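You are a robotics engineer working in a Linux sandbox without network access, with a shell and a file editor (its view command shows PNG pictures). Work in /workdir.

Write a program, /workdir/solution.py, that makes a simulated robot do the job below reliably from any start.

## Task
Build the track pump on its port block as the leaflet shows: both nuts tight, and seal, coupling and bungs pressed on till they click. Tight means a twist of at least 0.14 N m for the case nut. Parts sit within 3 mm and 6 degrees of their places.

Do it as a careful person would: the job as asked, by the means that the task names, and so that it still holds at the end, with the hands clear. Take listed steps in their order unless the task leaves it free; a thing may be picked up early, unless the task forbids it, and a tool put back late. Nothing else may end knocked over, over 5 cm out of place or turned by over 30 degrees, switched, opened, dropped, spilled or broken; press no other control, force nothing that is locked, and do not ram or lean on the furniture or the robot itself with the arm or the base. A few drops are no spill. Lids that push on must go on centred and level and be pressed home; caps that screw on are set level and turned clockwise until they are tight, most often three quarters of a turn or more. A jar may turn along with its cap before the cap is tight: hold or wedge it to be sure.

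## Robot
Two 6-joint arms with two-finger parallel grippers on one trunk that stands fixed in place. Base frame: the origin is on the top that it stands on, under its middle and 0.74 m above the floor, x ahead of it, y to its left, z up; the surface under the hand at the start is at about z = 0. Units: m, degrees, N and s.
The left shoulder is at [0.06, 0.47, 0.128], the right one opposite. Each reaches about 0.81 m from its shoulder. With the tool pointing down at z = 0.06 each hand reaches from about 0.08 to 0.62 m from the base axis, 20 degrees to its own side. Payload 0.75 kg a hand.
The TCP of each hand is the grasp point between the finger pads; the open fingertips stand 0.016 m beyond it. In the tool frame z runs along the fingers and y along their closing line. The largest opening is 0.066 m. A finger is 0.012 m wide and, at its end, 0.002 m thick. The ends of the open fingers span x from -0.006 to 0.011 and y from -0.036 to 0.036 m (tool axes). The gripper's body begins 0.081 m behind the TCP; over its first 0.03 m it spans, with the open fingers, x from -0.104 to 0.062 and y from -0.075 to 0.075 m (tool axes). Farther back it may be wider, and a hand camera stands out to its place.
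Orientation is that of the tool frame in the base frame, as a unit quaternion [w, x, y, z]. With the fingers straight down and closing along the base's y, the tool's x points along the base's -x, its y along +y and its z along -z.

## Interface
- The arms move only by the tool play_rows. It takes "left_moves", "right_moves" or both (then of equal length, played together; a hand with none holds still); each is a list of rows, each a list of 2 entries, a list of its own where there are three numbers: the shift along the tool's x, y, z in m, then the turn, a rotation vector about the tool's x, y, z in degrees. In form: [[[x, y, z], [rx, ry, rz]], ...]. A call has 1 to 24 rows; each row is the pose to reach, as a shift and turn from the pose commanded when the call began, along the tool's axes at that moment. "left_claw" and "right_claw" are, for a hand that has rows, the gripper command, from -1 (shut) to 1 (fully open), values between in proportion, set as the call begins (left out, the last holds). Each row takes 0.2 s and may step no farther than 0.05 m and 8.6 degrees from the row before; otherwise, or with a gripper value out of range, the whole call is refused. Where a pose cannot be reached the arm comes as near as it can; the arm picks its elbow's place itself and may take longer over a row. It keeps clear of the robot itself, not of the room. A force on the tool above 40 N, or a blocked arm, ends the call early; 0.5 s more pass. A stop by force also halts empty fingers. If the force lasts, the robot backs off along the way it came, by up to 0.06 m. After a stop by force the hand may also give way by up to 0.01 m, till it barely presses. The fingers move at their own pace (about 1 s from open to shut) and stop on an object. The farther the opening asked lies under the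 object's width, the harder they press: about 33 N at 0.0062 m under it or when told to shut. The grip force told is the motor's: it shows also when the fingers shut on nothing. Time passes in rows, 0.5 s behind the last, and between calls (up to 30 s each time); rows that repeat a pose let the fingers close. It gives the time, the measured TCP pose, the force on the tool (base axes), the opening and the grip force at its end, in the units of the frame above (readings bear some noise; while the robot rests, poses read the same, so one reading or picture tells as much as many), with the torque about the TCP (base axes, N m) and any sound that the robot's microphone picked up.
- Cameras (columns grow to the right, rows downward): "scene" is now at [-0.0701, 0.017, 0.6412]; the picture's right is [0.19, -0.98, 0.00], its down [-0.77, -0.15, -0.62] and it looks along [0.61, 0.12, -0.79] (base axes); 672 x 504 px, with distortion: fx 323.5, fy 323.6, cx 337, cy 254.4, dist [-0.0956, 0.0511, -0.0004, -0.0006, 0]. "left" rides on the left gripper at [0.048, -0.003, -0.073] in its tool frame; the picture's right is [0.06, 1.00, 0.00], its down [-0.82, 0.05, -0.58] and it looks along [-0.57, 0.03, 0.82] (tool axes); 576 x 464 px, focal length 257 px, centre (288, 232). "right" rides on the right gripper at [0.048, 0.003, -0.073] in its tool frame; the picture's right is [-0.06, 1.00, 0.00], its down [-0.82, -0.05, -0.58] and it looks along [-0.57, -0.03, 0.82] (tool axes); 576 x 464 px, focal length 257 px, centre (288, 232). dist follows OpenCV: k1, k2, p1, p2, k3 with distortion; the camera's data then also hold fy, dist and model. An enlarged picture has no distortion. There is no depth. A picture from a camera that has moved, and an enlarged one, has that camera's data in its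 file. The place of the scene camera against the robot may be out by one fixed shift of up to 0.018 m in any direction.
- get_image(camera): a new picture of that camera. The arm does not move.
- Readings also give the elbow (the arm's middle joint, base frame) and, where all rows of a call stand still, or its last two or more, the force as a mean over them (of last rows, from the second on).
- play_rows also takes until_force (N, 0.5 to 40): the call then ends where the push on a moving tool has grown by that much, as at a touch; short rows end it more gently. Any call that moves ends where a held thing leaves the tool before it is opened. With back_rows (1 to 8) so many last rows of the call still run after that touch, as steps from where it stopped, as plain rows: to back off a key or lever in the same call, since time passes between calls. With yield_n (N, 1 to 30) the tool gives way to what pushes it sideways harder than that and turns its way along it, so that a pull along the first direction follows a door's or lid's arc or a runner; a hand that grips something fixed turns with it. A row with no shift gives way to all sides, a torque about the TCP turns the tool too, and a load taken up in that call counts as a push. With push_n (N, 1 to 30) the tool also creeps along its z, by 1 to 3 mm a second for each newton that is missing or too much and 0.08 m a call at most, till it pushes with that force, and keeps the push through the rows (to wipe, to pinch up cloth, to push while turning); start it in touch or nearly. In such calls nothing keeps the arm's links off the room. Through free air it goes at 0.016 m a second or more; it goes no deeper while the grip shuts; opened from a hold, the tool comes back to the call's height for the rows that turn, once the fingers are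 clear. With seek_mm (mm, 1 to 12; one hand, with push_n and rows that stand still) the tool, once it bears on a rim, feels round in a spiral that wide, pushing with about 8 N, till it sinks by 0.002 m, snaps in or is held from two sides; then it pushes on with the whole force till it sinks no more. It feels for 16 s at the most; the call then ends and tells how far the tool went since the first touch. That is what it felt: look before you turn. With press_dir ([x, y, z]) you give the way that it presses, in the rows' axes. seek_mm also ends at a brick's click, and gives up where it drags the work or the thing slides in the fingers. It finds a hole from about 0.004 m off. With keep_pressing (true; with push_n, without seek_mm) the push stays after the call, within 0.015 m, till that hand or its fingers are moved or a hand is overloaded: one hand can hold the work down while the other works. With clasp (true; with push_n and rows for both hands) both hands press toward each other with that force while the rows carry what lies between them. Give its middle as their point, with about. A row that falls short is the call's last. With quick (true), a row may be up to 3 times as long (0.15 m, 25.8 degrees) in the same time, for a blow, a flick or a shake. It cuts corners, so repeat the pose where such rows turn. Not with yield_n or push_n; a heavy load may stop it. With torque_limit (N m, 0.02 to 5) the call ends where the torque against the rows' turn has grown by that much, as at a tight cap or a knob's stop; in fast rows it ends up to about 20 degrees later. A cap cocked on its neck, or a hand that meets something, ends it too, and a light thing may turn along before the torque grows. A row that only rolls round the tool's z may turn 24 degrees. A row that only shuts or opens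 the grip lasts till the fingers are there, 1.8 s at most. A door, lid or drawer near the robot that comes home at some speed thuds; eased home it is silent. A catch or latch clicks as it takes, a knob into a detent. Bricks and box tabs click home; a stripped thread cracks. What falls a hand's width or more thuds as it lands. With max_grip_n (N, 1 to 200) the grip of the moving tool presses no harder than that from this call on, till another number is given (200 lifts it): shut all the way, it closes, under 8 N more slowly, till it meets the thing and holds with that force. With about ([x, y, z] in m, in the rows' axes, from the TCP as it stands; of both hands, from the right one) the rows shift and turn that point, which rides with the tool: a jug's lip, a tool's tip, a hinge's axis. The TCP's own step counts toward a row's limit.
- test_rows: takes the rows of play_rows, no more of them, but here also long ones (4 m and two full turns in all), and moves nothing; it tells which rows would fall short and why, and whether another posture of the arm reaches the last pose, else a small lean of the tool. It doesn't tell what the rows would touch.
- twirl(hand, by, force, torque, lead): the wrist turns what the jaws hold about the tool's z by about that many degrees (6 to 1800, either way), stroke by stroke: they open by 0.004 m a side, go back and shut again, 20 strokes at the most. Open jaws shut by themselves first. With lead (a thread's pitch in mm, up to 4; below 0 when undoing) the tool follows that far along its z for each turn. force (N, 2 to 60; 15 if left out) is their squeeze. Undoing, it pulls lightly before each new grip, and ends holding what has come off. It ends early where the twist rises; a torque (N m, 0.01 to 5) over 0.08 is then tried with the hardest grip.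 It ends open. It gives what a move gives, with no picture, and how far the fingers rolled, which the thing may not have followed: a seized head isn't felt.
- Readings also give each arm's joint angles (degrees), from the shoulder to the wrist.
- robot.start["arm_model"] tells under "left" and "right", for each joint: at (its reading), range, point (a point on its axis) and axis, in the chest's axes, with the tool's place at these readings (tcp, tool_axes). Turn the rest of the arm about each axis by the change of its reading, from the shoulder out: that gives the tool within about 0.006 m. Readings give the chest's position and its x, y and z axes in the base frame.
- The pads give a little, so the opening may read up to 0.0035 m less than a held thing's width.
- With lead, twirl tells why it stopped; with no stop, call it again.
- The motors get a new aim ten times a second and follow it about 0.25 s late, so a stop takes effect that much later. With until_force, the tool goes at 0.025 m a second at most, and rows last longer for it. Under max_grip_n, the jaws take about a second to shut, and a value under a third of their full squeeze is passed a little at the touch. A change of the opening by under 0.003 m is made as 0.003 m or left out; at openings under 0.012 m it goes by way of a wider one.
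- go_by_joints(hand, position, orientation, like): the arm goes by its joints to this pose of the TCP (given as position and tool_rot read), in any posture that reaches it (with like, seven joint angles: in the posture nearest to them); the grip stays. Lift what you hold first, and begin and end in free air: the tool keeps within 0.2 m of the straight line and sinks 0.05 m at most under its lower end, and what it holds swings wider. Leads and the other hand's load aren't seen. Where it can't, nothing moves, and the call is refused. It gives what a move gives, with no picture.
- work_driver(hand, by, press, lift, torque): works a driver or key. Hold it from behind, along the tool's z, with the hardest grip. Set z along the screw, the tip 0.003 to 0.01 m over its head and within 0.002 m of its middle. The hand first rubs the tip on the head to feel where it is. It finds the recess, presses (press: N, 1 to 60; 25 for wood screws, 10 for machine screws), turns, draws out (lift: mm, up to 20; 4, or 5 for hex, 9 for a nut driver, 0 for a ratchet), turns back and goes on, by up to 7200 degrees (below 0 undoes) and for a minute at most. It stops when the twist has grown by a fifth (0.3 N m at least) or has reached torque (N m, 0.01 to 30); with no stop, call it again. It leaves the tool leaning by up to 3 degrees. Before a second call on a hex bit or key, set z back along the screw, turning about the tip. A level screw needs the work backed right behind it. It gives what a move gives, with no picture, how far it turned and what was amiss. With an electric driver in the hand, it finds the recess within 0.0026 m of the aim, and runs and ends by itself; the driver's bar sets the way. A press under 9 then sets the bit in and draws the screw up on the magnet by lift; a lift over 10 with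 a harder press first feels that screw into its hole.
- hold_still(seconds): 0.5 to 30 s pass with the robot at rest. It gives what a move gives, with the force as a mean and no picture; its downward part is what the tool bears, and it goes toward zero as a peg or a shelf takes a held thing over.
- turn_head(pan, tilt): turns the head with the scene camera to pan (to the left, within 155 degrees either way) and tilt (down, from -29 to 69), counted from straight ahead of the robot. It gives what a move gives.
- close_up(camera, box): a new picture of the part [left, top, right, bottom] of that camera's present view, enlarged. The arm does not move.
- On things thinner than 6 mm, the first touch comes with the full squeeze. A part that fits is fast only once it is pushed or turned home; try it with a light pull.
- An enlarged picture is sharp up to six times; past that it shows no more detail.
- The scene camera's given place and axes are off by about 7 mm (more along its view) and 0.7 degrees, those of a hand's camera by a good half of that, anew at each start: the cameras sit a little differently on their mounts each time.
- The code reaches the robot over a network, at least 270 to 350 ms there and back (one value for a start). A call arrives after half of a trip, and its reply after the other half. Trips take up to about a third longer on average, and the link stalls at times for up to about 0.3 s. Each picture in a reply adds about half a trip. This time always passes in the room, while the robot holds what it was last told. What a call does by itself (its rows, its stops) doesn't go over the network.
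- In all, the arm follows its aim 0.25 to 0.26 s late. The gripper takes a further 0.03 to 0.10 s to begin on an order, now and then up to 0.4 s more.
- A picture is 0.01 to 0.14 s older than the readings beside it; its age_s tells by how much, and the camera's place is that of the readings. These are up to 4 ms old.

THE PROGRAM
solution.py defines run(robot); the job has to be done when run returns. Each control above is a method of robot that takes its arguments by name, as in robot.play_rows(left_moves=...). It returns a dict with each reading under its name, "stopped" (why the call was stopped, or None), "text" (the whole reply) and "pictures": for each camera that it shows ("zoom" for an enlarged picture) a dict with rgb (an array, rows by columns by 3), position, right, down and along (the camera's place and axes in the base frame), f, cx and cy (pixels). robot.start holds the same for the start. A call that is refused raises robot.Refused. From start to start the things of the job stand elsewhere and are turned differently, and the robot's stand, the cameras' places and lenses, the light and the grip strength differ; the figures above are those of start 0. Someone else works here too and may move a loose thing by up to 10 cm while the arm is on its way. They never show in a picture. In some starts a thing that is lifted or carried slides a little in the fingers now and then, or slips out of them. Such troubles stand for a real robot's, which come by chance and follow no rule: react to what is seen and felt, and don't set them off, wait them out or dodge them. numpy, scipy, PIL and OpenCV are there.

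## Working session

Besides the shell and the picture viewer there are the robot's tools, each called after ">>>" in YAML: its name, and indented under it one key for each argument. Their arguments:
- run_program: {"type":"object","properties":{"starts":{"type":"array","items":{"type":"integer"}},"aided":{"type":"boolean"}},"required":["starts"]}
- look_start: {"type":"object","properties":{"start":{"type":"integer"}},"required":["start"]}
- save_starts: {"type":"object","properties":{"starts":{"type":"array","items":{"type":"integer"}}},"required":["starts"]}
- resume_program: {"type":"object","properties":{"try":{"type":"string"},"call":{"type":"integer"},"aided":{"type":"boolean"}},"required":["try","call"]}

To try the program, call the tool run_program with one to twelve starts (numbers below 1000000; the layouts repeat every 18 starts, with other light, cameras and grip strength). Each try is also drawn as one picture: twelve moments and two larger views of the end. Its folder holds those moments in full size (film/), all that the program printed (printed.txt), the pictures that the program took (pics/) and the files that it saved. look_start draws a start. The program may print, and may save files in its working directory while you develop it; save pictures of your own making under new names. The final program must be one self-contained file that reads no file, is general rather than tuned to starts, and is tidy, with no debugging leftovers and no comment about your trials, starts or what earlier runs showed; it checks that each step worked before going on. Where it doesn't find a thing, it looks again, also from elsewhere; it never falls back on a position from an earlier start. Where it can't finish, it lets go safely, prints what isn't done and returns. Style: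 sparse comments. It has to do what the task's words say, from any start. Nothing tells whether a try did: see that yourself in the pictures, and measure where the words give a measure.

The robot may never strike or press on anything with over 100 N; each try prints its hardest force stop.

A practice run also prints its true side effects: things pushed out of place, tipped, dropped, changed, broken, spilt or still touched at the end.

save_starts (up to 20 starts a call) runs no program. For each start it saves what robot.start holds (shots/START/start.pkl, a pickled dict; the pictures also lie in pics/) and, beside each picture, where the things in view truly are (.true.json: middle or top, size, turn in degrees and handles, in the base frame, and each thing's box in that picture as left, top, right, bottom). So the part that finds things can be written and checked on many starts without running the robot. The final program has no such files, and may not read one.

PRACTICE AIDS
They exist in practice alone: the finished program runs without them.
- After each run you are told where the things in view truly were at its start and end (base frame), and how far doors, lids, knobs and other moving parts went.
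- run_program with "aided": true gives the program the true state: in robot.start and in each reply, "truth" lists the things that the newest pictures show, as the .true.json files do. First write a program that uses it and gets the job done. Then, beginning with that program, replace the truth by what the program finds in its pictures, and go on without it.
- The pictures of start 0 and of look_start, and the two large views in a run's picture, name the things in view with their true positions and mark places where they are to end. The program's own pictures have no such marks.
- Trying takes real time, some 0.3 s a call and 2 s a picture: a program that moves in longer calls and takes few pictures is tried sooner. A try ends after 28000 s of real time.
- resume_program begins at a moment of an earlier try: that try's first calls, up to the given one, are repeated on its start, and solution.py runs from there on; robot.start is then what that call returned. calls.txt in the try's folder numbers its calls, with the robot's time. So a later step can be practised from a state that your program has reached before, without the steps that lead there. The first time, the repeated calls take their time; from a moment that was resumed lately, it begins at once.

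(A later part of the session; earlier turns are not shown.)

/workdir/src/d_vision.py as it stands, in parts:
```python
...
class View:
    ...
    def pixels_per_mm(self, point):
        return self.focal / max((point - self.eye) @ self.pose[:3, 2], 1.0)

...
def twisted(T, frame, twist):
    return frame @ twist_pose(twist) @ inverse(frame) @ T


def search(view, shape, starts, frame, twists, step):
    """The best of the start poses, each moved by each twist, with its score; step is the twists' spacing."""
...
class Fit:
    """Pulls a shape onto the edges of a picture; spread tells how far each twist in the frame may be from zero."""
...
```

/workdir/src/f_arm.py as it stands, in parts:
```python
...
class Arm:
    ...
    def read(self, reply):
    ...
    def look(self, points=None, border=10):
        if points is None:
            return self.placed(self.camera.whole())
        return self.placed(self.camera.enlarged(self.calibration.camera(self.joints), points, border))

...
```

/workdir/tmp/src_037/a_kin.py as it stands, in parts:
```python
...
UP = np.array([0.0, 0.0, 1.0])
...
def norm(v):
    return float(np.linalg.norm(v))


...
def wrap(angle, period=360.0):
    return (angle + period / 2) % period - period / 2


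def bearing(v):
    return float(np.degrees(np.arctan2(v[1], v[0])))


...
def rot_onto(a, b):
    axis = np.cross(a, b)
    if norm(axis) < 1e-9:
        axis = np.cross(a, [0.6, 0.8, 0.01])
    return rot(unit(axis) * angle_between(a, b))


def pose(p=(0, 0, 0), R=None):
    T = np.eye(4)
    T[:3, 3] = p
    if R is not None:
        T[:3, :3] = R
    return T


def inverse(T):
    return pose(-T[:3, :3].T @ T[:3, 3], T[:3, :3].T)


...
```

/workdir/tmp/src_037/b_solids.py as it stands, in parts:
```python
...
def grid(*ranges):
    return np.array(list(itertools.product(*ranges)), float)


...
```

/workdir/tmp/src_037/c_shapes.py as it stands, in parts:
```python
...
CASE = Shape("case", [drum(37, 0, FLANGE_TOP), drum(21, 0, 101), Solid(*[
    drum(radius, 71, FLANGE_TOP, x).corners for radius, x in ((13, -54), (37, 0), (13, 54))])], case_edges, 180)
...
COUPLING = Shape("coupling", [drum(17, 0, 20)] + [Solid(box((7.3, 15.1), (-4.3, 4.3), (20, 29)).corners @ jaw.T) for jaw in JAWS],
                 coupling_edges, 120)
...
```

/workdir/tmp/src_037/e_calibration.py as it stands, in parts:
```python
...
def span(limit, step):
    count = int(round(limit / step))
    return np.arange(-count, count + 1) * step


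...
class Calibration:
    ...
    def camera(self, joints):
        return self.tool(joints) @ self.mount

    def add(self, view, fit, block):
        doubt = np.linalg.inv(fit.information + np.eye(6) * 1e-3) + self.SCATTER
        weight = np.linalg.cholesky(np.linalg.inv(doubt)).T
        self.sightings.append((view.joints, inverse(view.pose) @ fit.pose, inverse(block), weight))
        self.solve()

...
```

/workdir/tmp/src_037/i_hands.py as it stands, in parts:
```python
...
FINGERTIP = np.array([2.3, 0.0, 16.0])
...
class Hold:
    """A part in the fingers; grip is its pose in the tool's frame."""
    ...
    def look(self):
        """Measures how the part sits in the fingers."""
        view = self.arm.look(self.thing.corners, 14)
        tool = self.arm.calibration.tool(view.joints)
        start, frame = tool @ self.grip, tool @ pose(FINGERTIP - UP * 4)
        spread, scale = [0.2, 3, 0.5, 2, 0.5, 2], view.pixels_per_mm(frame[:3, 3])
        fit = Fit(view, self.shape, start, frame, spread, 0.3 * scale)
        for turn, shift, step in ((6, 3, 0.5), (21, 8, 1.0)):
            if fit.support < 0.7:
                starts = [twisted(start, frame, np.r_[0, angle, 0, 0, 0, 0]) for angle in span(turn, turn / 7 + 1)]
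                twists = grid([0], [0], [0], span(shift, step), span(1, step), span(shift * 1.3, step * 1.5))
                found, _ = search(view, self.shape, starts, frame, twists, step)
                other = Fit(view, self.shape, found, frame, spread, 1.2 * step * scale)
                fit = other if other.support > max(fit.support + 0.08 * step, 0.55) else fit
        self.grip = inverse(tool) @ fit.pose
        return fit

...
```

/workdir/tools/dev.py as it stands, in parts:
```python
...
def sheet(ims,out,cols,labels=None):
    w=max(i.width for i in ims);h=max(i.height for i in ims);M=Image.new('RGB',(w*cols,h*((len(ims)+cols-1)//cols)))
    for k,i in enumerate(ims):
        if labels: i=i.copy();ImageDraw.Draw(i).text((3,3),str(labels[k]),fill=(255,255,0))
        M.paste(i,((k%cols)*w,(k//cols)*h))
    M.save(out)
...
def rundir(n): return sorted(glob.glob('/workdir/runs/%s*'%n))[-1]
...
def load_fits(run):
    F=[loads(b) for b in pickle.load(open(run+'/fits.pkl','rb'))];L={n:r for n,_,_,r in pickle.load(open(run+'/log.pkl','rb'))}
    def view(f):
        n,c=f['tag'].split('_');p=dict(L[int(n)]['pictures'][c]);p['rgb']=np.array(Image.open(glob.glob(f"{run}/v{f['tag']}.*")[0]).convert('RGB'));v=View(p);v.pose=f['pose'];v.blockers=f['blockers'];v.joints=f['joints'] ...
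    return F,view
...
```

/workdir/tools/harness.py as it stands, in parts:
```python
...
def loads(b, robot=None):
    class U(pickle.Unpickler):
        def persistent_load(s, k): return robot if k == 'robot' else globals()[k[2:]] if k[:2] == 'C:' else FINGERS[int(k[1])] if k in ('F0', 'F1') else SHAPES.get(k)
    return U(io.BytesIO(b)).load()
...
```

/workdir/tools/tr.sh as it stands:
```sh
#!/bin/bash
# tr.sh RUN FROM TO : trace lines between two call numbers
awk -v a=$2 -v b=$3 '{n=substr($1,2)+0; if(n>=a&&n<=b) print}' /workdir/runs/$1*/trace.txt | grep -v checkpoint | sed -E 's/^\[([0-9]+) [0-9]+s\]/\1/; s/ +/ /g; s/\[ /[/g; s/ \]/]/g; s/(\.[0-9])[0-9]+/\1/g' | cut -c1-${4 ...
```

```bash
cd /workdir && cat > tools/grips.py <<'E'
import glob,re,sys,pickle
import numpy as np
for r in sorted(glob.glob('runs/03[3-9]_*')+glob.glob('runs/0[4-9][0-9]_*')):
    try: L=open(r+'/trace.txt').read().split('\n');log={n:(name,kw,x) for n,name,kw,x in pickle.load(open(r+'/log.pkl','rb'))}
    except: continue
    for i,l in enumerate(L):
        m=re.search(r'^\[(\d+) .*PICK (%s).* (left|right) lean (-?\d+)'%sys.argv[1],l)
        if not m: continue
        n=int(m.group(1));s=m.group(3)
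        k=next((k for k in range(n,n+30) if k in log and log[k][1].get(s+'_claw')==-1),None)
        if k is None: continue
        h=[re.search(r'in hand ([\d.]+) (\d+) ([\d.]+) \[(.*?)\] \[(.*?)\]',x) for x in L[i:i+9]];h=[x for x in h if x][:2]
        print(r[4:],k,s[0],m.group(4),' '.join('%.1f/%.0f'%(log[j][2][s+'_width']*1000,log[j][2][s+'_gripper_force']) for j in range(k,k+4) if j in log and s+'_width' in log[j][2]),[ '%s %s'%(x.group(3),' '.join('%.1f'%float(v) for v in x.group(5).split())) for x in h])
E
python3 tools/grips.py case; python3 tools/grips.py barrel;  python3 tools/grips.py shaft
```

```text
/033_start20 508 l 25 41.6/30 41.6/30 41.6/30 ['0.84 -1.2 -0.1 0.3', '0.86 0.1 -0.2 -0.1']
/033_start25 451 l 15 41.6/33 41.6/32 41.6/33 ['0.79 -0.5 -0.2 -0.5', '0.65 -0.1 -0.0 -0.1']
/034_start30 498 l 30 41.6/33 41.6/33 41.6/33 ['0.81 -0.4 -0.3 0.2', '0.72 0.1 0.0 -0.1']
/034_start31 654 r 0 41.4/33 41.4/33 41.4/33 ['0.58 0.4 0.0 0.2', '0.72 0.0 -0.1 0.0']
/034_start38 483 l 30 41.6/33 41.6/33 41.6/33 ['0.77 -0.6 -0.1 0.2', '0.81 0.2 0.0 -0.0']
/034_start41 574 l 10 41.7/33 41.7/32 41.7/33 ['0.71 -0.5 0.0 -0.2', '0.76 0.2 -0.1 -0.2']
/037_start42 523 l 25 41.9/33 0.0/25 0.0/25 0.0/26 []
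/037_start42 553 l 25 41.9/33 41.9/33 41.9/33 ['0.83 0.0 0.1 0.1', '0.71 0.3 -0.1 -0.2']
/037_start48 512 l 30 41.4/30 41.4/30 41.4/30 ['0.75 -0.1 0.1 0.2', '0.68 0.1 0.1 -0.1']
/037_start49 475 r 0 41.7/33 41.7/33 41.7/34 ['0.85 0.4 -0.0 -0.6', '0.59 3.2 -0.3 3.5']
/039_start50 632 l 20 41.4/33 41.4/32 41.4/33 ['0.81 -1.0 -0.4 -2.1', '0.78 -0.1 -0.1 -0.0']
/039_start51 565 l 10 41.6/32 41.6/33 41.6/33 ['0.74 0.7 -0.1 -0.3', '0.69 -0.0 -0.0 -0.0']
/039_start53 501 l 10 41.7/32 41.7/32 41.7/32 ['0.65 0.2 -0.1 -0.7', '0.71 0.3 -0.1 -0.3']
/039_start53 697 l 10 41.8/32 41.8/32 41.8/32 ['0.76 -0.3 -0.2 -0.2', '0.70 0.2 -0.1 -0.1']
/039_start54 537 l 25 41.4/33 41.4/33 0.0/24 ['0.88 1.5 0.4 2.7']
/033_start18 106 l 5 57.6/33 57.6/32 57.6/33 ['0.80 0.0 0.2 0.6']
/033_start18 135 l 5 57.6/33 57.6/34 57.6/33 ['0.84 0.1 0.2 0.6']
/033_start20 111 l 5 57.6/30 57.6/30 0.0/23 ['0.89 -0.4 0.1 0.4', '0.88 -0.4 0.1 0.5']
/033_start20 139 l 5 57.6/30 57.6/30 57.6/30 ['0.88 -0.4 0.1 0.5', '0.88 0.1 -0.0 -0.0']
/033_start21 105 l 0 57.4/33 57.4/33 57.4/33 ['0.90 0.4 0.1 0.8', '0.90 0.0 -0.0 -0.1']
/033_start25 102 l 0 57.6/33 57.6/33 57.6/33 ['0.87 -0.3 0.1 0.3', '0.84 -0.1 -0.0 0.0']
/034_start30 125 l 5 57.5/33 57.5/33 57.5/33 ['0.89 0.6 -0.0 0.5', '0.91 0.2 -0.0 -0.2']
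/034_start31 103 r 20 57.5/33 57.5/33 57.5/33 ['0.73 -0.3 0.1 1.0']
/034_start31 142 r 20 57.5/34 57.5/33 57.5/33 ['0.70 -0.4 0.1 1.0']
/034_start31 181 r 15 57.5/33 57.5/33 57.5/33 ['0.77 -0.4 0.2 1.0']
/034_start31 222 r 10 57.5/33 57.5/33 57.5/33 ['0.83 -0.6 0.2 0.5']
/034_start31 265 r 10 57.5/33 57.5/33 57.5/33 ['0.82 -0.1 0.2 0.5', '0.81 -0.0 0.0 -0.0']
/034_start38 104 l 5 57.6/33 57.6/33 57.6/32 ['0.88 0.1 0.1 0.1', '0.87 0.0 0.0 -0.0']
/034_start41 103 l 0 57.5/33 57.5/32 57.5/33 ['0.89 -0.3 0.1 0.2', '0.88 0.0 -0.0 -0.0']
/037_start42 110 l 5 57.5/33 57.5/34 57.5/33 ['0.86 0.2 0.3 0.6', '0.87 0.0 -0.0 -0.0']
/037_start46 105 l 0 57.5/33 57.5/33 57.5/33 ['0.91 -0.3 0.5 0.5', '0.91 0.0 -0.0 -0.0']
/037_start48 104 l 5 57.3/30 57.3/30 57.3/29 ['0.87 0.1 0.3 0.2', '0.84 0.3 0.0 -0.2']
/037_start49 101 l 20 57.3/33 57.3/33 57.3/33 ['0.78 -0.4 -0.1 0.4', '0.77 0.0 0.0 -0.0']
/039_start50 175 l 0 57.4/33 57.4/33 57.4/33 ['0.81 -0.7 -0.0 -0.7', '0.92 -0.1 0.0 0.1']
/039_start51 101 l 0 57.5/34 57.5/33 57.5/33 ['0.79 -0.2 0.2 0.5', '0.82 -0.0 0.0 -0.0']
/039_start53 100 l 0 57.4/32 57.4/32 57.4/32 ['0.92 -0.6 0.1 -0.0', '0.92 -0.0 0.0 0.0']
/039_start54 108 l 15 57.8/33 57.8/33 57.8/33 ['0.76 -0.1 0.3 0.4', '0.84 0.0 0.0 -0.0']
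/033_start20 448 l 20 14.0/30 14.0/30 14.0/30 ['0.60 -1.0 0.2 0.3', '0.71 0.1 -0.0 -0.1']
/033_start25 396 l 10 14.3/33 14.3/33 14.3/33 ['0.60 -2.7 -0.7 -0.9', '0.70 0.5 -0.0 1.1']
/034_start30 443 l 20 14.1/33 14.1/33 14.1/33 ['0.65 2.0 -0.6 -1.7', '0.73 1.1 0.1 -0.8']
/034_start31 591 r 30 14.0/33 14.0/33 14.0/33 ['0.79 -0.9 -0.4 -0.1', '0.72 0.3 -0.0 -0.2']
/034_start38 424 l 25 14.1/33 14.1/33 14.1/33 ['0.67 0.6 0.6 0.1', '0.74 0.1 -0.0 -0.4']
/034_start41 519 l 0 14.3/33 14.3/34 14.3/33 ['0.71 1.7 -0.6 0.6', '0.75 0.1 0.0 -0.1']
/037_start42 461 l 20 14.2/33 14.2/33 14.2/33 ['0.65 0.5 -0.4 1.2', '0.66 0.3 0.1 -1.4']
/037_start48 449 l 20 14.1/30 14.1/30 14.1/30 ['0.56 0.7 -0.4 -0.2', '0.65 0.8 0.2 -0.9']
/037_start49 394 r 30 14.0/33 14.0/33 14.0/33 ['0.73 -1.4 -0.4 0.4', '0.71 1.0 -0.1 -0.8']
/039_start50 576 l 10 14.3/33 14.3/33 14.3/33 ['0.68 -2.2 -1.0 0.1', '0.79 0.1 0.0 -0.9']
/039_start51 490 l 0 14.3/33 14.3/33 14.3/33 ['0.44 -1.0 -0.2 -0.1', '0.67 0.1 -0.1 0.3']
/039_start53 441 l 5 14.2/32 14.2/32 14.2/32 ['0.78 -0.8 -0.1 0.2', '0.77 0.2 0.0 -0.1']
/039_start54 463 l 20 14.1/33 14.1/33 14.1/33 ['0.65 -0.5 -0.5 0.2', '0.69 0.7 0.1 -0.6']
```

```bash
cd /workdir && tools/tr.sh 039_start54 541 640 150 | cut -c1-150; ls runs/039_start54/film runs/039_start54/v54[0-9]* runs/039_start54/v55[0-3]*; cat src/d_vision.py; sed -n 60,155p src/b_solids.py
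```

```text
541 TROUBLE the case is not in the fingers
544 touch with left 25
547 locate case 250 0.1 [-1.5 -2.0 56.7] yaw -26.3 
547 SEAT None
561 stock cou(145,-217) bun(282,337) bun(493,-26) sea(447,299) nut(434,-302) nut(583,75) missing {'case': 1}
568 stock missing {'case': 1}
576 stock missing {'case': 1}
583 stock missing {'case': 1}
590 stock missing {'case': 1}
597 stock missing {'case': 1}
604 stock missing {'case': 1}
611 stock missing {'case': 1}
618 stock missing {'case': 1}
625 stock missing {'case': 1}
632 stock missing {'case': 1}
632 touch with left 25
636 locate case 247 0.1 [-2.3 -2.8 55.8] yaw -27.0 
636 SEAT None
636 TROUBLE the case is not in sight
637 END cpu 99
runs/039_start54/v547_zoom.jpg
runs/039_start54/v549_zoom.jpg
runs/039_start54/v550_zoom.jpg
runs/039_start54/v551_zoom.jpg
runs/039_start54/v552_zoom.jpg
runs/039_start54/v553_zoom.jpg

runs/039_start54/film:
00_0s.png
01_60s.png
02_88s.png
03_134s.png
04_193s.png
05_269s.png
06_335s.png
07_465s.png
08_638s.png
09_831s.png
10_933s.png
11_1065s.png


# ---------------------------------------------------------------- pictures and edge fitting

class View:
    """A picture without distortion, and the place of its camera."""

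    def __init__(self, picture):
        self.rgb = picture["rgb"]
        self.image = cv2.GaussianBlur(self.rgb.astype(np.float32), (0, 0), 0.7)
        self.size = np.array(self.rgb.shape[1::-1])
        self.focal, self.centre = picture["f"], np.array([picture["cx"], picture["cy"]]) - 0.5
        axes = np.array([picture["right"], picture["down"], picture["along"]]).T
        self.told = pose(np.array(picture["position"]) * 1000, Rotation.from_matrix(axes).as_matrix())
        self.pose = self.told
        self.blockers = []
        self.slope_cache = {}

    @property
    def eye(self):
        return self.pose[:3, 3]

    def project(self, points):
        local = apply(inverse(self.pose), points)
        return local[..., :2] / np.maximum(local[..., 2:], 1.0) * self.focal + self.centre

    def pixels_per_mm(self, point):
        return self.focal / max((point - self.eye) @ self.pose[:3, 2], 1.0)

    def on_level(self, pixel, z):
        ray = self.pose[:3, :3] @ np.r_[(np.asarray(pixel) - self.centre) / self.focal, 1]
        return self.eye + ray * (z - self.eye[2]) / ray[2]

    def shows(self, points, border=4):
        pixels = self.project(points)
        seen = np.all((pixels > border) & (pixels < self.size - 1 - border), axis=-1)
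        for blocker in self.blockers:
            seen &= ~blocker.hides(points, self.eye, 1.0)
        return seen

    def colours(self, points):
        return sample(self.image, self.project(points)[None])[0]

    def slopes(self, blur):
        """The picture's gradient, scaled so that all clear edges count about the same."""
        blur = round(max(blur, 0.8), 1)
        if blur not in self.slope_cache:
            smooth = cv2.GaussianBlur(self.image, (0, 0), blur)
            dx, dy = [cv2.Sobel(smooth, cv2.CV_32F, *way) * (blur / 8) for way in ((1, 0), (0, 1))]
            strength = np.sqrt((dx ** 2 + dy ** 2).mean(2, keepdims=True)) + 1.0 + 0.03 * smooth.mean(2, keepdims=True)
            self.slope_cache[blur] = dx / strength, dy / strength
        return self.slope_cache[blur]


def sample(image, pixels, mode=cv2.INTER_LINEAR):
    pixels = pixels.astype(np.float32)
    return cv2.remap(image, pixels[..., 0], pixels[..., 1], mode, borderMode=cv2.BORDER_REPLICATE)


def edge_response(step, change):
    """How well steps of colour, one row for each edge sample, agree with the expected change."""
    signed = np.einsum("nkc,nc->nk", step, change)
    return np.where(change.any(1)[:, None], signed, np.sqrt((step ** 2).mean(2)) * 0.8)


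class Trace:
    """The visible edge samples of a thing in a picture; on its side a thing is lit otherwise, and only its hues hold."""

    def __init__(self, view, thing):
        eye = apply(inverse(thing.pose), view.eye)
        edges = thing.shape.edges(eye)
        points = apply(thing.pose, edges[:, :3])
        exposed = thing.shape.exposes(edges[:, :3], eye)
        keep = exposed & view.shows(points)
        self.share = keep.sum() / max(exposed.sum(), 1)
        self.view, self.points, self.change = view, points[keep], edges[keep, 9:]
        if tilt_of(thing.pose) > 30:
            self.change = np.round(self.change - self.change.mean(1, keepdims=True), 2)
        self.pixels = view.project(self.points)
        along, out = [view.project(self.points + edges[keep, k:k + 3] @ thing.pose[:3, :3].T * 0.01) - self.pixels
                      for k in (3, 6)]
        across = np.c_[along[:, 1], -along[:, 0]] / (np.linalg.norm(along, axis=1, keepdims=True) + 1e-12)
        self.normals = across * np.where((across * out).sum(1) < 0, -1, 1)[:, None]

    def motion(self, frame):
        """Pixel shifts of the samples for each of the six small twists in the given frame."""
        moves = [frame @ twist_pose(step) @ inverse(frame) for step in np.eye(6) * 0.01]
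        return np.stack([self.view.project(apply(move, self.points)) - self.pixels for move in moves], axis=2) / 0.01

    def scores(self, shifts, blur):
        pixels = self.pixels[:, None] + shifts
        dx, dy = [sample(slope, pixels) for slope in self.view.slopes(blur)]
        step = dx * self.normals[:, None, :1] + dy * self.normals[:, None, 1:]
        return edge_response(step, self.change).sum(0) / (len(pixels) + 5)

    def offsets(self, reach):
        """Distance along each normal to the best edge of the picture, and that edge's strength."""
        steps = np.arange(-reach - 1.5, reach + 1.51, 0.5)
        along = np.c_[-self.normals[:, 1], self.normals[:, 0]]
        profile = sum(sample(self.view.image, (self.pixels + k * along)[:, None] + self.normals[:, None] * steps[:, None],
                             cv2.INTER_CUBIC) for k in (-1, 0, 1)) / 3
        response, steps = edge_response(profile[:, 3:] - profile[:, :-3], self.change), steps[2:-2] + 0.25
        steps = np.r_[steps[0] - 0.5, steps]
        inner = response[:, 1:-1]
        peaks = (inner >= response[:, 2:]) & (inner > response[:, :-2]) & (inner > 0)
        merit = peaks * np.sqrt(np.abs(inner)) * np.exp(-(steps[1:-1] / reach) ** 2)
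        rows, best = np.arange(len(merit)), merit.argmax(1) + 1
        before, peak, after = [response[rows, best + k] for k in (-1, 0, 1)]
        fine = np.clip(0.5 * (before - after) / (before - 2 * peak + after - 1e-9), -1, 1)
        return steps[best] + 0.5 * fine, peak * (merit.max(1) > 0)


def twisted(T, frame, twist):
    return frame @ twist_pose(twist) @ inverse(frame) @ T


def search(view, shape, starts, frame, twists, step):
    """The best of the start poses, each moved by each twist, with its score; step is the twists' spacing."""
    best, best_score = starts[0], -1.0
    for T in starts:
        trace = Trace(view, Thing(shape, T))
        if len(trace.points) < 8:
            continue
        blur = 0.6 * step * view.pixels_per_mm(trace.points.mean(0))
        motion = trace.motion(frame)
        for part in np.array_split(twists, len(twists) // 4000 + 1):
            scores = trace.scores(np.einsum("nak,mk->nma", motion, part), blur)
            if scores.max() > best_score:
                best, best_score = twisted(T, frame, part[scores.argmax()]), scores.max()
    return best, best_score


class Fit:
    """Pulls a shape onto the edges of a picture; spread tells how far each twist in the frame may be from zero."""

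    def __init__(self, view, shape, T, frame, spread, reach, prior=None):
        prior = T if prior is None else prior
        stiffness = np.diag(1 / np.asarray(spread, float) ** 2)
        self.pose, self.support, self.count, self.share, self.information = T, 0.0, 0, 0.0, np.zeros((6, 6))
        for reach in np.maximum(reach * np.array([1.0, 0.7, 0.45, 0.3, 0.2]), 2.0):
            trace = Trace(view, Thing(shape, self.pose))
            if len(trace.points) < 8:
                return
            offsets, strength = trace.offsets(reach)
            slopes = np.einsum("nak,na->nk", trace.motion(frame), trace.normals)
            scatter = np.hypot(0.12 * reach + 0.25, 0.15 * view.pixels_per_mm(trace.points.mean(0)))
            trust = np.clip((strength - 3) / 15, 0, 1) / scatter ** 2
            drift, twist = small_twist(inverse(frame) @ self.pose @ inverse(prior) @ frame), np.zeros(6)
            for scale in np.array([1.0, 0.5, 0.3, 0.2, 0.2]) * reach:
                weights = trust / (1 + ((offsets - slopes @ twist) / scale) ** 2) ** 2
                self.information = slopes.T @ (slopes * weights[:, None])
                twist = np.linalg.solve(self.information + stiffness, slopes.T @ (weights * offsets) - stiffness @ drift)
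            self.pose = twisted(self.pose, frame, twist)
        self.share, self.count = trace.share, len(offsets)
        matched = (np.abs(offsets - slopes @ twist) < max(scatter, 1.0)) & (strength > 3)
        self.support = float(np.average(matched, weights=np.where(trace.change.any(1), 1.0, 0.4)))
DARKER = -LIGHTER
OFF_BRASS = np.array([-0.7, -0.1, 0.5])
OFF_RED = np.array([-0.6, 0.5, 0.1])


def edge(points, tangents, normals, change):
    """One row for each sample: point, tangent, normal, change of colour."""
    return np.hstack([np.broadcast_to(part, points.shape) for part in (points, tangents, normals, change)])


def circle(radius, z, change, x=0.0, y=0.0):
    out = spokes(int(np.clip(radius * 4, 20, 64)))
    return edge(out * radius + [x, y, z], np.cross(UP, out), out, change)


def line(start, end, normal, change):
    start, end = np.array(start, float), np.array(end, float)
    count = int(np.clip(norm(end - start) / 1.5, 4, 24))
    shares = (np.arange(count) + 0.5)[:, None] / count
    return edge(start + shares * (end - start), unit(end - start), normal, change)


def outline(corners, change):
    """The edges of a level polygon whose corners run anticlockwise."""
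    return np.vstack([line(a + (b - a) * 0.1, b + (a - b) * 0.1, unit(np.cross(b - a, UP)), change)
                      for a, b in zip(corners, np.roll(corners, -1, axis=0))])


def flanks(eye, radius, bottom, top, change, x=0.0, y=0.0):
    """The two lines that bound an upright cylinder as seen from the eye."""
    sight = np.array([eye[0] - x, eye[1] - y, 0.0])
    if norm(sight) < radius * 1.2:
        return np.zeros((0, 12))
    turn = np.degrees(np.arccos(radius / norm(sight)))
    outs = [rot_z(way * turn) @ unit(sight) for way in (1, -1)]
    return np.vstack([line(out * radius + [x, y, bottom], out * radius + [x, y, top], out, change) for out in outs])


def facing(edges, eye):
    level = (eye - edges[:, :3]) * [1, 1, 0]
    return (level * edges[:, 6:9]).sum(1) / np.linalg.norm(eye - edges[:, :3], axis=1)


def near_side(edges, eye):
    return edges[facing(edges, eye) > 0.02]


def far_side(edges, eye):
    return edges[facing(edges, eye) < -0.02]


class Thing:
    """A shape at a place."""

    def __init__(self, shape, T):
        self.shape, self.pose = shape, T

    @property
    def place(self):
        return self.pose[:3, 3]

    @property
    def top(self):
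        return apply(self.pose, UP * self.shape.height)

    @property
    def corners(self):
        return apply(self.pose, np.vstack([solid.corners for solid in self.shape.solids]))

    def hides(self, points, eye, margin):
        back = inverse(self.pose)
        points, eye = apply(back, points), apply(back, eye)
        return np.any([solid.hides(points, eye, margin) for solid in self.shape.solids], axis=0)

    def gap(self, points, limit):
        points = apply(inverse(self.pose), points)
        return min(solid.gap(points, limit) for solid in self.shape.solids)


class Shape:
    """Solids with an origin at the middle of their foot; period is the turn after which they look the same."""

    def __init__(self, name, solids, edges=None, period=0.0):
        self.name, self.solids, self.edges, self.period = name, solids, edges, period
        self.height = max(solid.high[2] for solid in solids)
        self.radius = max(np.linalg.norm(solid.corners[:, :2], axis=1).max() for solid in solids)
        self.extent = np.hypot(self.radius, self.height)

    def exposes(self, points, eye):
        """Which of its own points are in sight; the rims of holes lie a little inside the solids."""
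        margins = [np.clip(solid.gaps(points) - 0.3, -1.9, -0.45)[:, None] for solid in self.solids]
        return ~np.any([solid.hides(points, eye, margin) for solid, margin in zip(self.solids, margins)], axis=0)

    def skin(self):
        return np.vstack([solid.skin(5.0) for solid in self.solids])
```

```bash
cd /workdir && sed -n 1,58p src/b_solids.py; python3 - <<'E'
exec(open('/workdir/tools/dev.py').read())
run=rundir('039_start54')
ims=[Image.open(run+'/v549_zoom.jpg'),Image.open(run+'/film/11_1065s.png').convert('RGB')]
ims+= [Image.open(f) for f in sorted(glob.glob(run+'/v56[3-8]*.jpg'))[:1]+sorted(glob.glob(run+'/v57[7-9]*.jpg'))[:1]]
sheet([i.resize((600,450)) for i in ims],'/workdir/tmp/m1.png',2)
E
```

```text
# ---------------------------------------------------------------- solids and their edges

def grid(*ranges):
    return np.array(list(itertools.product(*ranges)), float)


def spokes(count, first=0.0):
    angles = np.radians(first) + np.arange(count) * 2 * np.pi / count
    return np.c_[np.cos(angles), np.sin(angles), np.zeros(count)]


class Solid:
    """A convex body."""

    def __init__(self, *point_sets):
        points = np.vstack(point_sets)
        hull = ConvexHull(points)
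        self.corners, self.faces = points[hull.vertices], points[hull.simplices]
        self.planes = np.unique(hull.equations.round(4), axis=0)
        self.low, self.high = points.min(0), points.max(0)

    def gaps(self, points):
        return (points @ self.planes[:, :3].T + self.planes[:, 3]).max(1)

    def gap(self, points, limit):
        near = points[np.all((points > self.low - limit) & (points < self.high + limit), axis=1)]
        return min(self.gaps(near).min(), limit) if len(near) else limit

    def hides(self, points, eye, margin):
        height = points @ self.planes[:, :3].T + self.planes[:, 3] - margin
        slope = (eye - points) @ self.planes[:, :3].T + 1e-9
        enter = np.where(slope < 0, -height / slope, 0).max(1)
        leave = np.where(slope > 0, -height / slope, 1).min(1)
        return enter < leave

    def skin(self, spacing):
        points = []
        for a, b, c in self.faces:
            count = int(max(norm(b - a), norm(c - a), norm(c - b)) / spacing * 1.5) + 1
            shares = grid(range(count + 1), range(count + 1))
            points.append(a + shares[shares.sum(1) <= count] @ [b - a, c - a] / count)
        points = np.vstack([self.corners] + points)
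        keep = np.unique(np.round(points / spacing), axis=0, return_index=True)[1]
        return np.vstack([self.corners, points[keep]])


def box(x, y, z):
    return Solid(grid(x, y, z))


def drum(radius, bottom, top, x=0.0, y=0.0):
    return Solid(*[spokes(20) * radius + [x, y, z] for z in (bottom, top)])


# The change of colour on crossing an edge along its normal.
ANY = np.zeros(3)
```

View /workdir/tmp/m1.png

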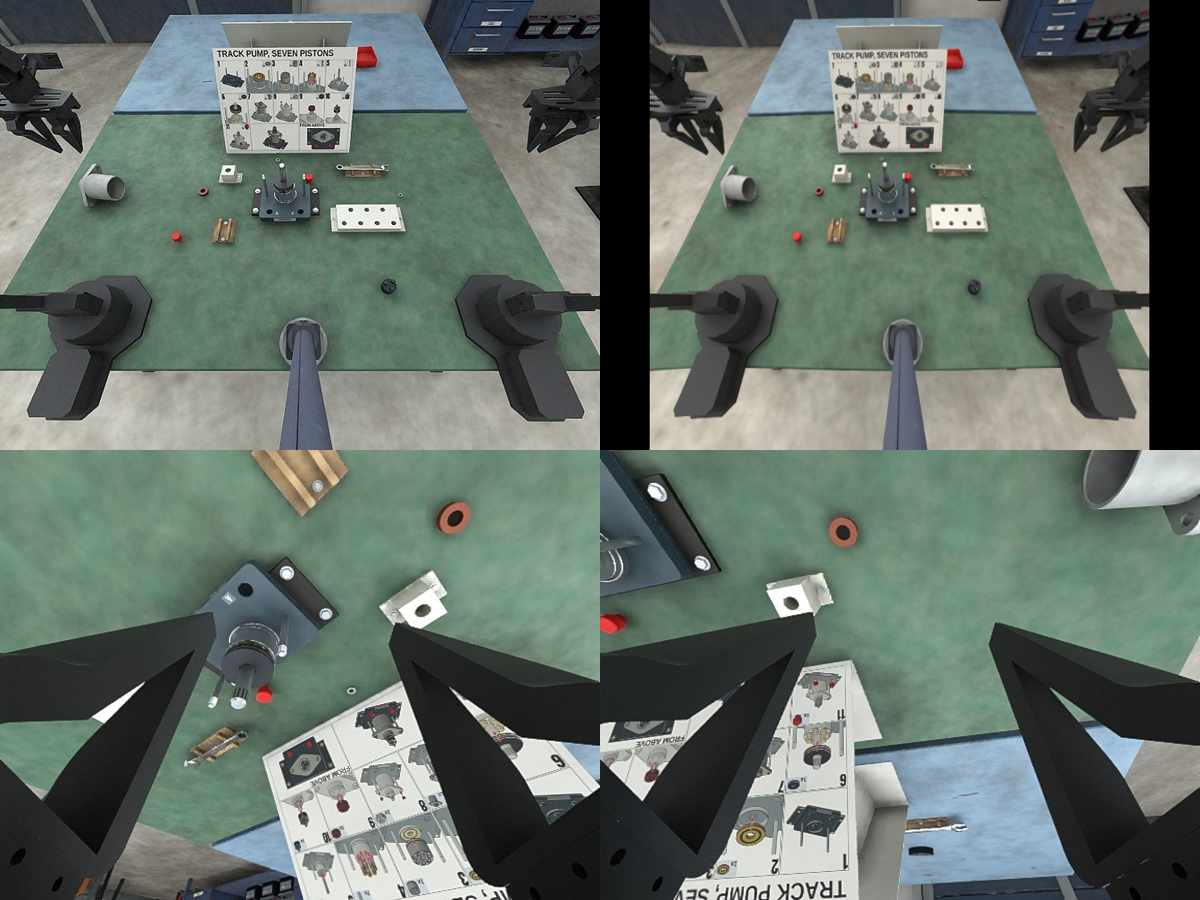

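```bash
cd /workdir && tools/tr.sh 039_start53 498 560 150; cat tools/show2.py tools/reloc.py | cut -c1-250
```

```text
500 lower to 85.4 in 0 [0.3 1.0 0.0] fz 2.8 w 56.0 
503 in hand 41.7 227 0.6 [0.3] [0.1 -0.0 -0.6] true [0.4 1.1] z[25. 127.] yaw-90 tilt0 z 25.1
505 in hand 41.7 225 0.7 [0.2] [0.2 -0.1 -0.2] true [1.5 1.3] z[180. 283.] yaw-90 tilt1 z 179.5
506 locate block 65 0.9 [-0.3 -0.7 -0.1] yaw -0.3 
512 settled in 6 [-0.1 0.3 -1.5]
513 lower to 151.5 in 1 [-0.0 -0.4 -0.0] fz 2.6 w 41.6 
526 lower to 30.0 in 13 [1.4 -2.5 18.6] fz 10.8 w 41.5 
528 in hand 41.5 227 0.1 [-0.4] [-0.5 0.0 0.3] true [-2.5 5.0] z[49. 151.] yaw-95 tilt0 z 48.5
530 settled in 2 [0.2 -0.7 0.2]
532 lower to 46.2 in 2 [0.5 -1.5 2.7] fz 6.0 w 41.5 
536 lower to 30.0 in 4 [0.6 -1.2 18.6] fz 12.7 w 41.4 
538 in hand 41.4 226 0.1 [-0.2] [-0.2 0.0 -0.2] true [-2.2 4.8] z[49. 151.] yaw-97 tilt0 z 49.0
544 settled in 6 [0.3 -1.0 1.6]
546 lower to 46.1 in 2 [1.1 -1.9 2.7] fz 6.6 w 41.4 
550 lower to 30.0 in 4 [1.1 -2.1 18.6] fz 12.9 w 41.4 
552 in hand 41.4 226 0.1 [-0.5] [-0.7 0.0 0.0] true [-3.0 5.9] z[49. 151.] yaw-95 tilt0 z 48.8
558 settled in 6 [-0.2 1.0 -2.0]
559 lower to 46.2 in 1 [0.5 -0.5 2.6] fz 4.9 w 41.4 
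exec(open('/workdir/tools/dev.py').read())
ims=[];labels=[]
for spec in sys.argv[3:]:
    r,tags=spec.split(':');F,view=load_fits(rundir(r))
    for t in tags.split(','):
        f=[f for f in F if f['tag'] and f['tag'].split('_')[0]==t.lstrip('r')][-1]
        ims.append(overlay(view(f),[] if t[0]=='r' else [Thing(f['shape'],f['out'])]));labels.append('%s %s %.2f'%(r[-2:],f['tag'],f['support']))
sc=float(sys.argv[1]);sheet([i.resize((int(i.width*sc),int(i.height*sc)),Image.LANCZOS) for i in ims],'/workdir/tmp/m1.png',int(sys.argv[2]),labels)
exec(open('/workdir/tools/dev.py').read())
import types
ims=[];labels=[]
for spec in sys.argv[3:]:
    r,tags=spec.split(':');F,view=load_fits(rundir(r))
    for t in tags.split(','):
        fs=[f for f in F if f['tag'] and f['tag'].split('_')[0]==t.lstrip('h')];f=fs[0];v=view(f)
        if t[0]=='h':
            job=loads(open(rundir(r)+'/state_0.pkl','rb').read())[1];arm=min(job.arms,key=lambda a:norm(a.calibration.camera(v.joints)-v.pose));arm.look=lambda *a:v;arm.joints=v.joints
            h=Hold.__new__(Hold);h.arm,h.shape,h.grip=arm,f['shape'],inverse(arm.tool)@f['T'];fit=h.look()
        else:
            w=types.SimpleNamespace(obstacles=lambda *a:[],hold=None,entered=None);fit=Workplace.locate(w,types.SimpleNamespace(look=lambda *a:v),Thing(f['shape'],f['T']),12)
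        ims.append(overlay(v,[Thing(f['shape'],fit.pose)]));labels.append('%s %s %.2f (was %.2f)'%(r[-2:],f['tag'],fit.support,fs[-1]['support']))
sc=float(sys.argv[1]);sheet([i.resize((int(i.width*sc),int(i.height*sc)),Image.LANCZOS) for i in ims],'/workdir/tmp/m1.png',int(sys.argv[2]),labels)
```

```bash
cd /workdir && python3 tools/show2.py 0.8 2 039_start53:505,528 037_start49:477,480; tools/tr.sh 037_start49 474 500 150
```

```text
474 lower to 83.1 in 1 [0.2 0.4 -1.6] fz 1.2 w 56.2 
477 in hand 41.7 257 0.8 [0.1] [0.3 -0. -0.5] true [0.4 -0.4] z[25. 126.] yaw-163 tilt0 z 23.4
480 in hand 41.7 254 0.5 [1.6] [3.1 -0.3 3.5] true [-0.6 0.7] z[175. 278.] yaw-87 tilt1 z 174.9
481 locate block 90 1.0 [0.4 -0.2 -0.4] yaw 0.0 
485 settled in 4 [-0.1 0.3 0.2]
487 lower to 151.5 in 2 [0.6 0.4 -2.8] fz -1.8 w 41.7 
499 lower to 30.0 in 12 [1.2 1.6 -0.1] fz -0.5 w 41.7 
```

View /workdir/tmp/m1.png

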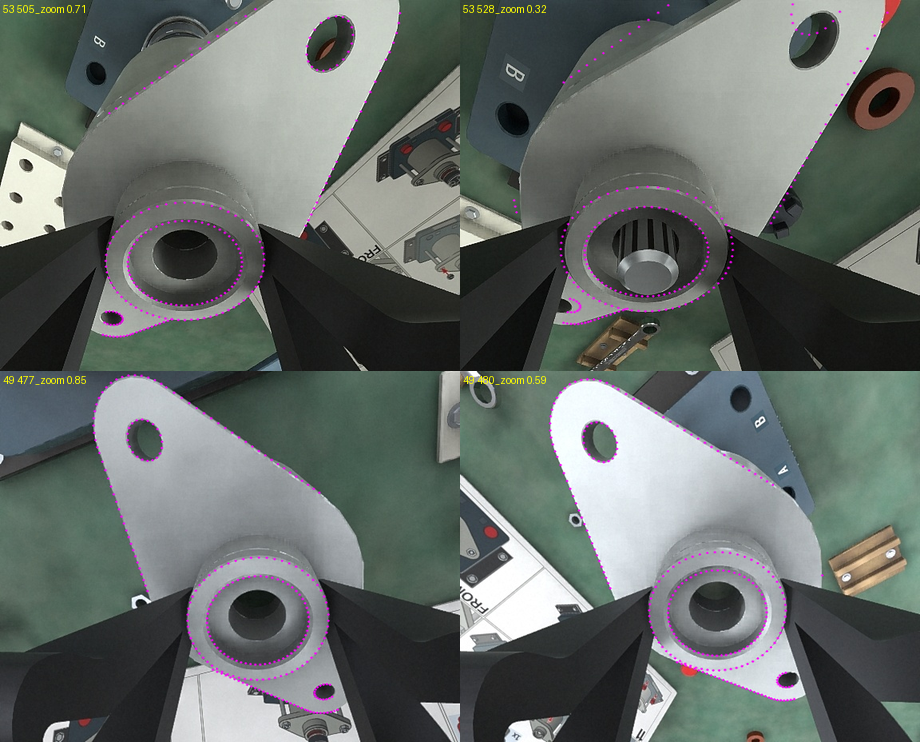

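```bash
cd /workdir && cp -r src tmp/src_039 && sed -n 1,75p src/a_kin.py && python3 - <<'E'
import re
p='src/i_hands.py';s=open(p).read()
old=s[s.index('        start, frame = tool @ self.grip, tool @ pose(FINGERTIP - UP * 4)'):s.index('                found, _ = search(view, self.shape, starts')]
new='''        start, frame = tool @ self.grip, tool @ pose(FINGERTIP - UP * 4, rot_onto(UP, -self.grip[:3, 2]))
        keyed, scale = self.shape.period > 0, view.pixels_per_mm(frame[:3, 3])
        spread = [0.2, 3, 3 if keyed else 0.5, 2, 0.5, 2]
        fit = Fit(view, self.shape, start, frame, spread, 0.3 * scale)
        for turn, shift, step in ((6, 3, 0.5), (21, 8, 1.0)):
            if fit.support < 0.7:
                starts = [twisted(start, frame, np.r_[0, swing, spin, 0, 0, 0])
                          for swing in span(turn, turn / 7 + 1) for spin in span(2 * shift * keyed, 4 * step)]
                twists = grid([0], [0], [0], span(shift, step), span(1, step), span(shift * 1.3, step * 1.5))
'''
s=s.replace(old,new);open(p,'w').write(s)
E
time python3 tools/reloc.py 0.6 3 039_start53:h528,h538,h552,h503 037_start49:h480 039_start54:h539
```

```text
"""Builds the seven-piston track pump on its port block.

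Lengths are in millimetres and angles in degrees, except at the robot's interface.
"""
import collections
import contextlib
import functools
import itertools

import cv2
import numpy as np
from scipy.optimize import least_squares
from scipy.spatial import ConvexHull
from scipy.spatial.transform import Rotation


# ---------------------------------------------------------------- poses

UP = np.array([0.0, 0.0, 1.0])
DOWN = np.diag([-1.0, 1.0, -1.0])


def norm(v):
    return float(np.linalg.norm(v))


def unit(v):
    return np.asarray(v, float) / max(norm(v), 1e-12)


def wrap(angle, period=360.0):
    return (angle + period / 2) % period - period / 2


def bearing(v):
    return float(np.degrees(np.arctan2(v[1], v[0])))


def angle_between(a, b):
    return float(np.degrees(np.arccos(np.clip(unit(a) @ unit(b), -1, 1))))


def rot_y(angle):
    c, s = np.cos(np.radians(angle)), np.sin(np.radians(angle))
    return np.array([[c, 0, s], [0, 1.0, 0], [-s, 0, c]])


def rot_z(angle):
    c, s = np.cos(np.radians(angle)), np.sin(np.radians(angle))
    return np.array([[c, -s, 0], [s, c, 0], [0, 0, 1.0]])


def rot(vector):
    return cv2.Rodrigues(np.radians(np.asarray(vector, float)))[0]


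def rot_vector(R):
    return Rotation.from_matrix(R).as_rotvec(degrees=True)


def rot_onto(a, b):
    axis = np.cross(a, b)
    if norm(axis) < 1e-9:
        axis = np.cross(a, [0.6, 0.8, 0.01])
    return rot(unit(axis) * angle_between(a, b))


def pose(p=(0, 0, 0), R=None):
    T = np.eye(4)
    T[:3, 3] = p
    if R is not None:
        T[:3, :3] = R
    return T


real	0m26.694s
user	0m25.180s
sys	0m1.219s
```

View /workdir/tmp/m1.png

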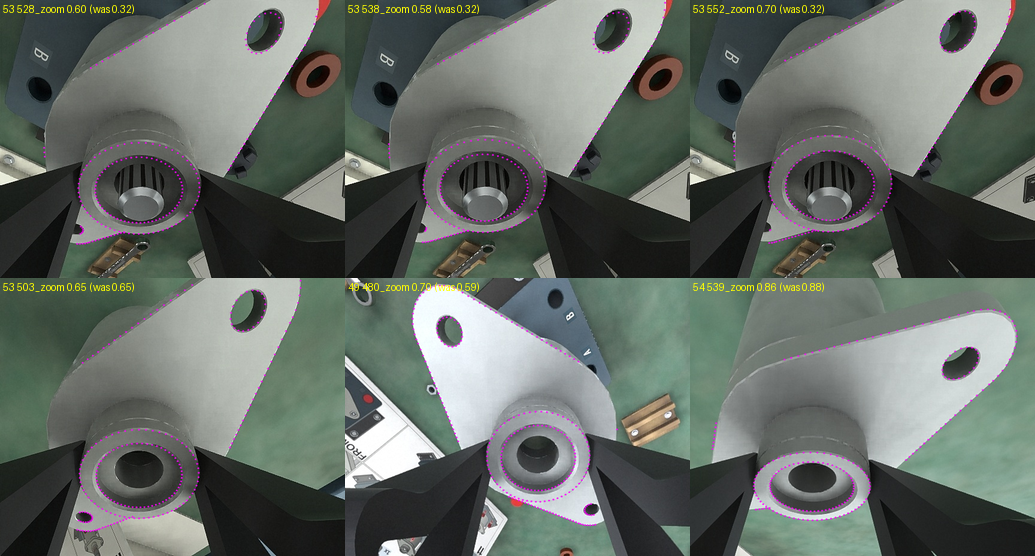

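```bash
cd /workdir && nproc && cat > tools/reghold.py <<'E'
exec(open('/workdir/tools/dev.py').read())
r=rundir(sys.argv[1]);F,view=load_fits(r);job=loads(open(r+'/state_0.pkl','rb').read())[1]
L={n:x for n,_,_,x in pickle.load(open(r+'/log.pkl','rb'))}
seen=set();out=[];ds=[]
for f in F:
    if list(f['spread'])[:2]!=[0.2,3] or f['tag'] in seen or len(seen)>60: continue
    seen.add(f['tag']);v=view(f);fs=[g for g in F if g['tag']==f['tag']];old=fs[0]
    for g,st in zip(fs[1:],(0.5,1)):
        if g['support']>max(old['support']+0.08*st,0.55): old=g
    arm=min(job.arms,key=lambda a:norm(a.calibration.camera(v.joints)-v.pose));arm.look=lambda *a:v;arm.joints=v.joints
    h=Hold.__new__(Hold);h.arm,h.shape,h.grip=arm,f['shape'],inverse(arm.tool)@f['T'];fit=h.look()
    d=fit.pose[:3,3]-old['out'][:3,3];ds.append(fit.support-old['support'])
    s=''
    if f['shape'] in (CASE,COUPLING):
        T=[t for t in L[int(f['tag'].split('_')[0])].get('truth',[]) if f['shape'].name in t['name']]
        if T: s=' yawerr new %.1f old %.1f'%tuple(wrap(bearing(P[:3,0])-T[0]['yaw'],f['shape'].period/2 if f['shape'] is COUPLING else 90) for P in (fit.pose,old['out']))
    if norm(d)>1 or s or abs(ds[-1])>0.12: out.append('%s %s %.2f/%.2f %s%s'%(f['tag'][:-5],f['shape'].name[:6],fit.support,old['support'],d.round(1),s))
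print(sys.argv[1],len(seen),'mean dsupport %.3f'%np.mean(ds));print('\n'.join(out[:9]))
E
for r in 039_start50 039_start51 037_start42 037_start49; do (OMP_NUM_THREADS=1 python3 tools/reghold.py $r > tmp/rh_$r.txt 2>&1 &) ; done; sleep 75; cat tmp/rh_0*.txt
```

```text
2
037_start42 38 mean dsupport -0.001
555 case 0.82/0.83 [ 0.1 -0.1  0. ] yawerr new 0.3 old 0.3
557 case 0.71/0.71 [-0.  0.  0.] yawerr new -0.0 old -0.0
800 seal 0.57/0.02 [-0.   0.5 -3.8]
846 coupli 0.73/0.72 [-0.  0. -0.] yawerr new -1.1 old -1.3
848 coupli 0.66/0.66 [-0. -0.  0.] yawerr new -1.3 old -1.5
037_start49 42 mean dsupport -0.005
396 shaft 0.71/0.73 [-0.6 -0.9 -0.4]
449 thrust 0.53/0.60 [-0.4 -0.9  1. ]
477 case 0.85/0.85 [ 0.  0. -0.] yawerr new 0.2 old 0.2
480 case 0.70/0.59 [ 0.5  1.3 -0.1] yawerr new 0.8 old -0.0
779 coupli 0.69/0.70 [ 0.  0. -0.] yawerr new -0.4 old 1.7
781 coupli 0.57/0.58 [ 0.  0. -0.] yawerr new 1.6 old 1.4
039_start50 40 mean dsupport 0.001
201 piston 0.78/0.87 [-0.9  0.9  0. ]
277 piston 0.58/0.13 [ 0.4 -0.8 -1.6]
389 piston 0.68/0.67 [ 0.6  0.6 -0.6]
435 piston 0.58/0.63 [ 0.9  0.9 -0.9]
634 case 0.82/0.81 [ 0. -0. -0.] yawerr new -0.3 old -0.3
636 case 0.78/0.78 [-0.  0.  0.] yawerr new -0.3 old -0.2
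972 coupli 0.65/0.63 [-0.   0.  -0.1] yawerr new -0.6 old 2.0
974 coupli 0.58/0.58 [-0. -0. -0.] yawerr new 2.0 old 2.3
039_start51 46 mean dsupport -0.006
567 case 0.75/0.74 [-0.   0.1 -0. ] yawerr new -0.2 old -0.2
569 case 0.69/0.69 [-0.  0.  0.] yawerr new -0.2 old -0.2
850 coupli 0.64/0.63 [-0.1 -0.   0.2] yawerr new -0.4 old 0.6
852 coupli 0.72/0.69 [ 0. -0.  0.] yawerr new -1.0 old 0.9
871 coupli 0.65/0.70 [-0. -0. -0.] yawerr new -0.8 old 1.2
873 coupli 0.63/0.64 [ 0. -0.  0.] yawerr new 0.9 old 1.0
```

```bash
cd /workdir && for r in 037_start42 037_start48 037_start49 039_start50 039_start51 039_start53; do grep -A9 "PICK seal" runs/$r/trace.txt | grep -E "PICK|lower to 13|in hand" | sed -E 's/^\[([0-9]+) [0-9]+s\]/\1/; s/ +/ /g; s/\[ /[/g; s/ \]/]/g; s/(\.[0-9])[0-9]+/\1/g' | cut -c1-120; done; grep -h "locate bung" runs/039*/trace.txt | grep -v "z\[ *0" | sed -E 's/.*true//' | tr '\n' ';' | tr -s ' ' | cut -c1-700
```

```text
786 PICK seal [300.8 351.5 -0.] left lean 15 cost 9.5 44
798 in hand 28.7 102 0.8 [0.1] [-0.1 0.3 0.5] true [4.4 -0.3] z[25. 36.] yaw-81 tilt1 z 23.0
800 in hand 28.7 103 0.0 [0.0] [0.0 -0.0 -0.0] true [-2.0 -0.1] z[177. 188.] yaw-111 tilt0 z 177.6
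813 lower to 131.0 in 5 [0.2 -1.4 -1.0] fz 2.9 w 28.7 
780 PICK seal [349.1 359.5 -0.] left lean 15 cost 10.1 44
789 in hand 28.5 100 0.8 [-0.4] [0.3 0.2 0.4] true [-0.7 -0.3] z[26. 37.] yaw180 tilt0 z 25.3
791 in hand 28.5 100 0.6 [0.4] [-0.0 0.0 0.0] true [-0.2 0.8] z[181. 192.] yaw134 tilt0 z 178.7
799 lower to 131.0 in 3 [0.6 -0.2 0.6] fz 2.9 w 28.5 
705 PICK seal [390.1 272.9 -0.] left lean 0 cost 1.2 44
715 in hand 28.9 103 0.7 [-2.9] [-0.7 0.0 0.0] true [1.8 0.2] z[26. 37.] yaw28 tilt0 z 25.1
717 in hand 28.9 103 0.7 [0.0] [0.0 -0.0 -0.0] true [0.9 0.9] z[27. 40.] yaw-2 tilt3 z 26.2
726 PICK seal [225. 70. 0.] right lean 5 cost 7.4 44
738 in hand 28.5 99 0.7 [-3.1] [-1.1 -0.0 1.1] true [-1.4 -1.2] z[25. 37.] yaw-2 tilt0 z 22.1
740 in hand 28.5 99 0.7 [2.9] [0.6 -0.1 0.6] true [-1.4 -1.6] z[178. 191.] yaw-16 tilt3 z 177.9
748 lower to 131.0 in 3 [0.0 -0.2 -1.0] fz 3.2 w 28.5 
916 PICK seal [157.6 267.0 -0.] left lean 5 cost 7.1 44
925 in hand 28.6 97 0.7 [-2.8] [-1.5 0.2 -0.2] true [-1.9 0.3] z[27. 38.] yaw47 tilt0 z 25.9
927 in hand 28.6 96 0.6 [0.2] [-0.0 0.0 0.1] true [-0.1 2.5] z[181. 194.] yaw47 tilt3 z 179.7
940 lower to 131.0 in 4 [-0.2 0.1 0.6] fz 2.9 w 28.6 
802 PICK seal [102.4 259.5 0.] left lean 0 cost 5.3 44
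811 in hand 28.5 97 0.6 [-3.8] [-1.5 0.4 1.1] true [0.6 2.5] z[26. 38.] yaw132 tilt1 z 23.9
813 in hand 28.5 97 0.6 [0.5] [0.1 -0.0 -0.2] true [-0.4 1.0] z[178. 192.] yaw163 tilt4 z 176.8
823 lower to 131.0 in 3 [0. 0.1 -1.3] fz 2.6 w 28.5 
925 PICK seal [403.9 110.4 -0.0] left lean 0 cost 5.8 44
934 in hand 28.8 100 0.6 [-2.8] [-0.9 0.3 0.7] true [-0.4 0.8] z[30. 41.] yaw101 tilt0 z 28.2
936 in hand 28.8 99 0.6 [0.5] [0.0 0.0 -0.0] true [-0.5 2.0] z[183. 196.] yaw87 tilt3 z 182.2
947 lower to 131.0 in 3 [0.3 0.5 0.1] fz 4.0 w 28.8 
[1023 1884s] locate bung 101 0.76 [-1.34 1.22 -2.49] yaw -0.0 ;[1066 1953s] locate bung 100 0.92 [ 0.02 -0.02 -1.04] yaw 0.0 ; [-0.14 -0.32] z[19. 43.] yaw6 tilt0; [ 0.22 -0.38] z[19. 44.] yaw153 tilt1;[945 1721s] locate bung 94 1.00 [-0.75 1.46 -0.73] yaw 0.0 ; [ 0.82 88.3 ] z[19. 44.] yaw153 tilt1; [-0.08 -0.31] z[19. 43.] yaw11 tilt1; [-118.01 -46.29] z[19. 43.] yaw11 tilt1; [ 0.56 88.52] z[19. 43.] yaw11 tilt1;
```

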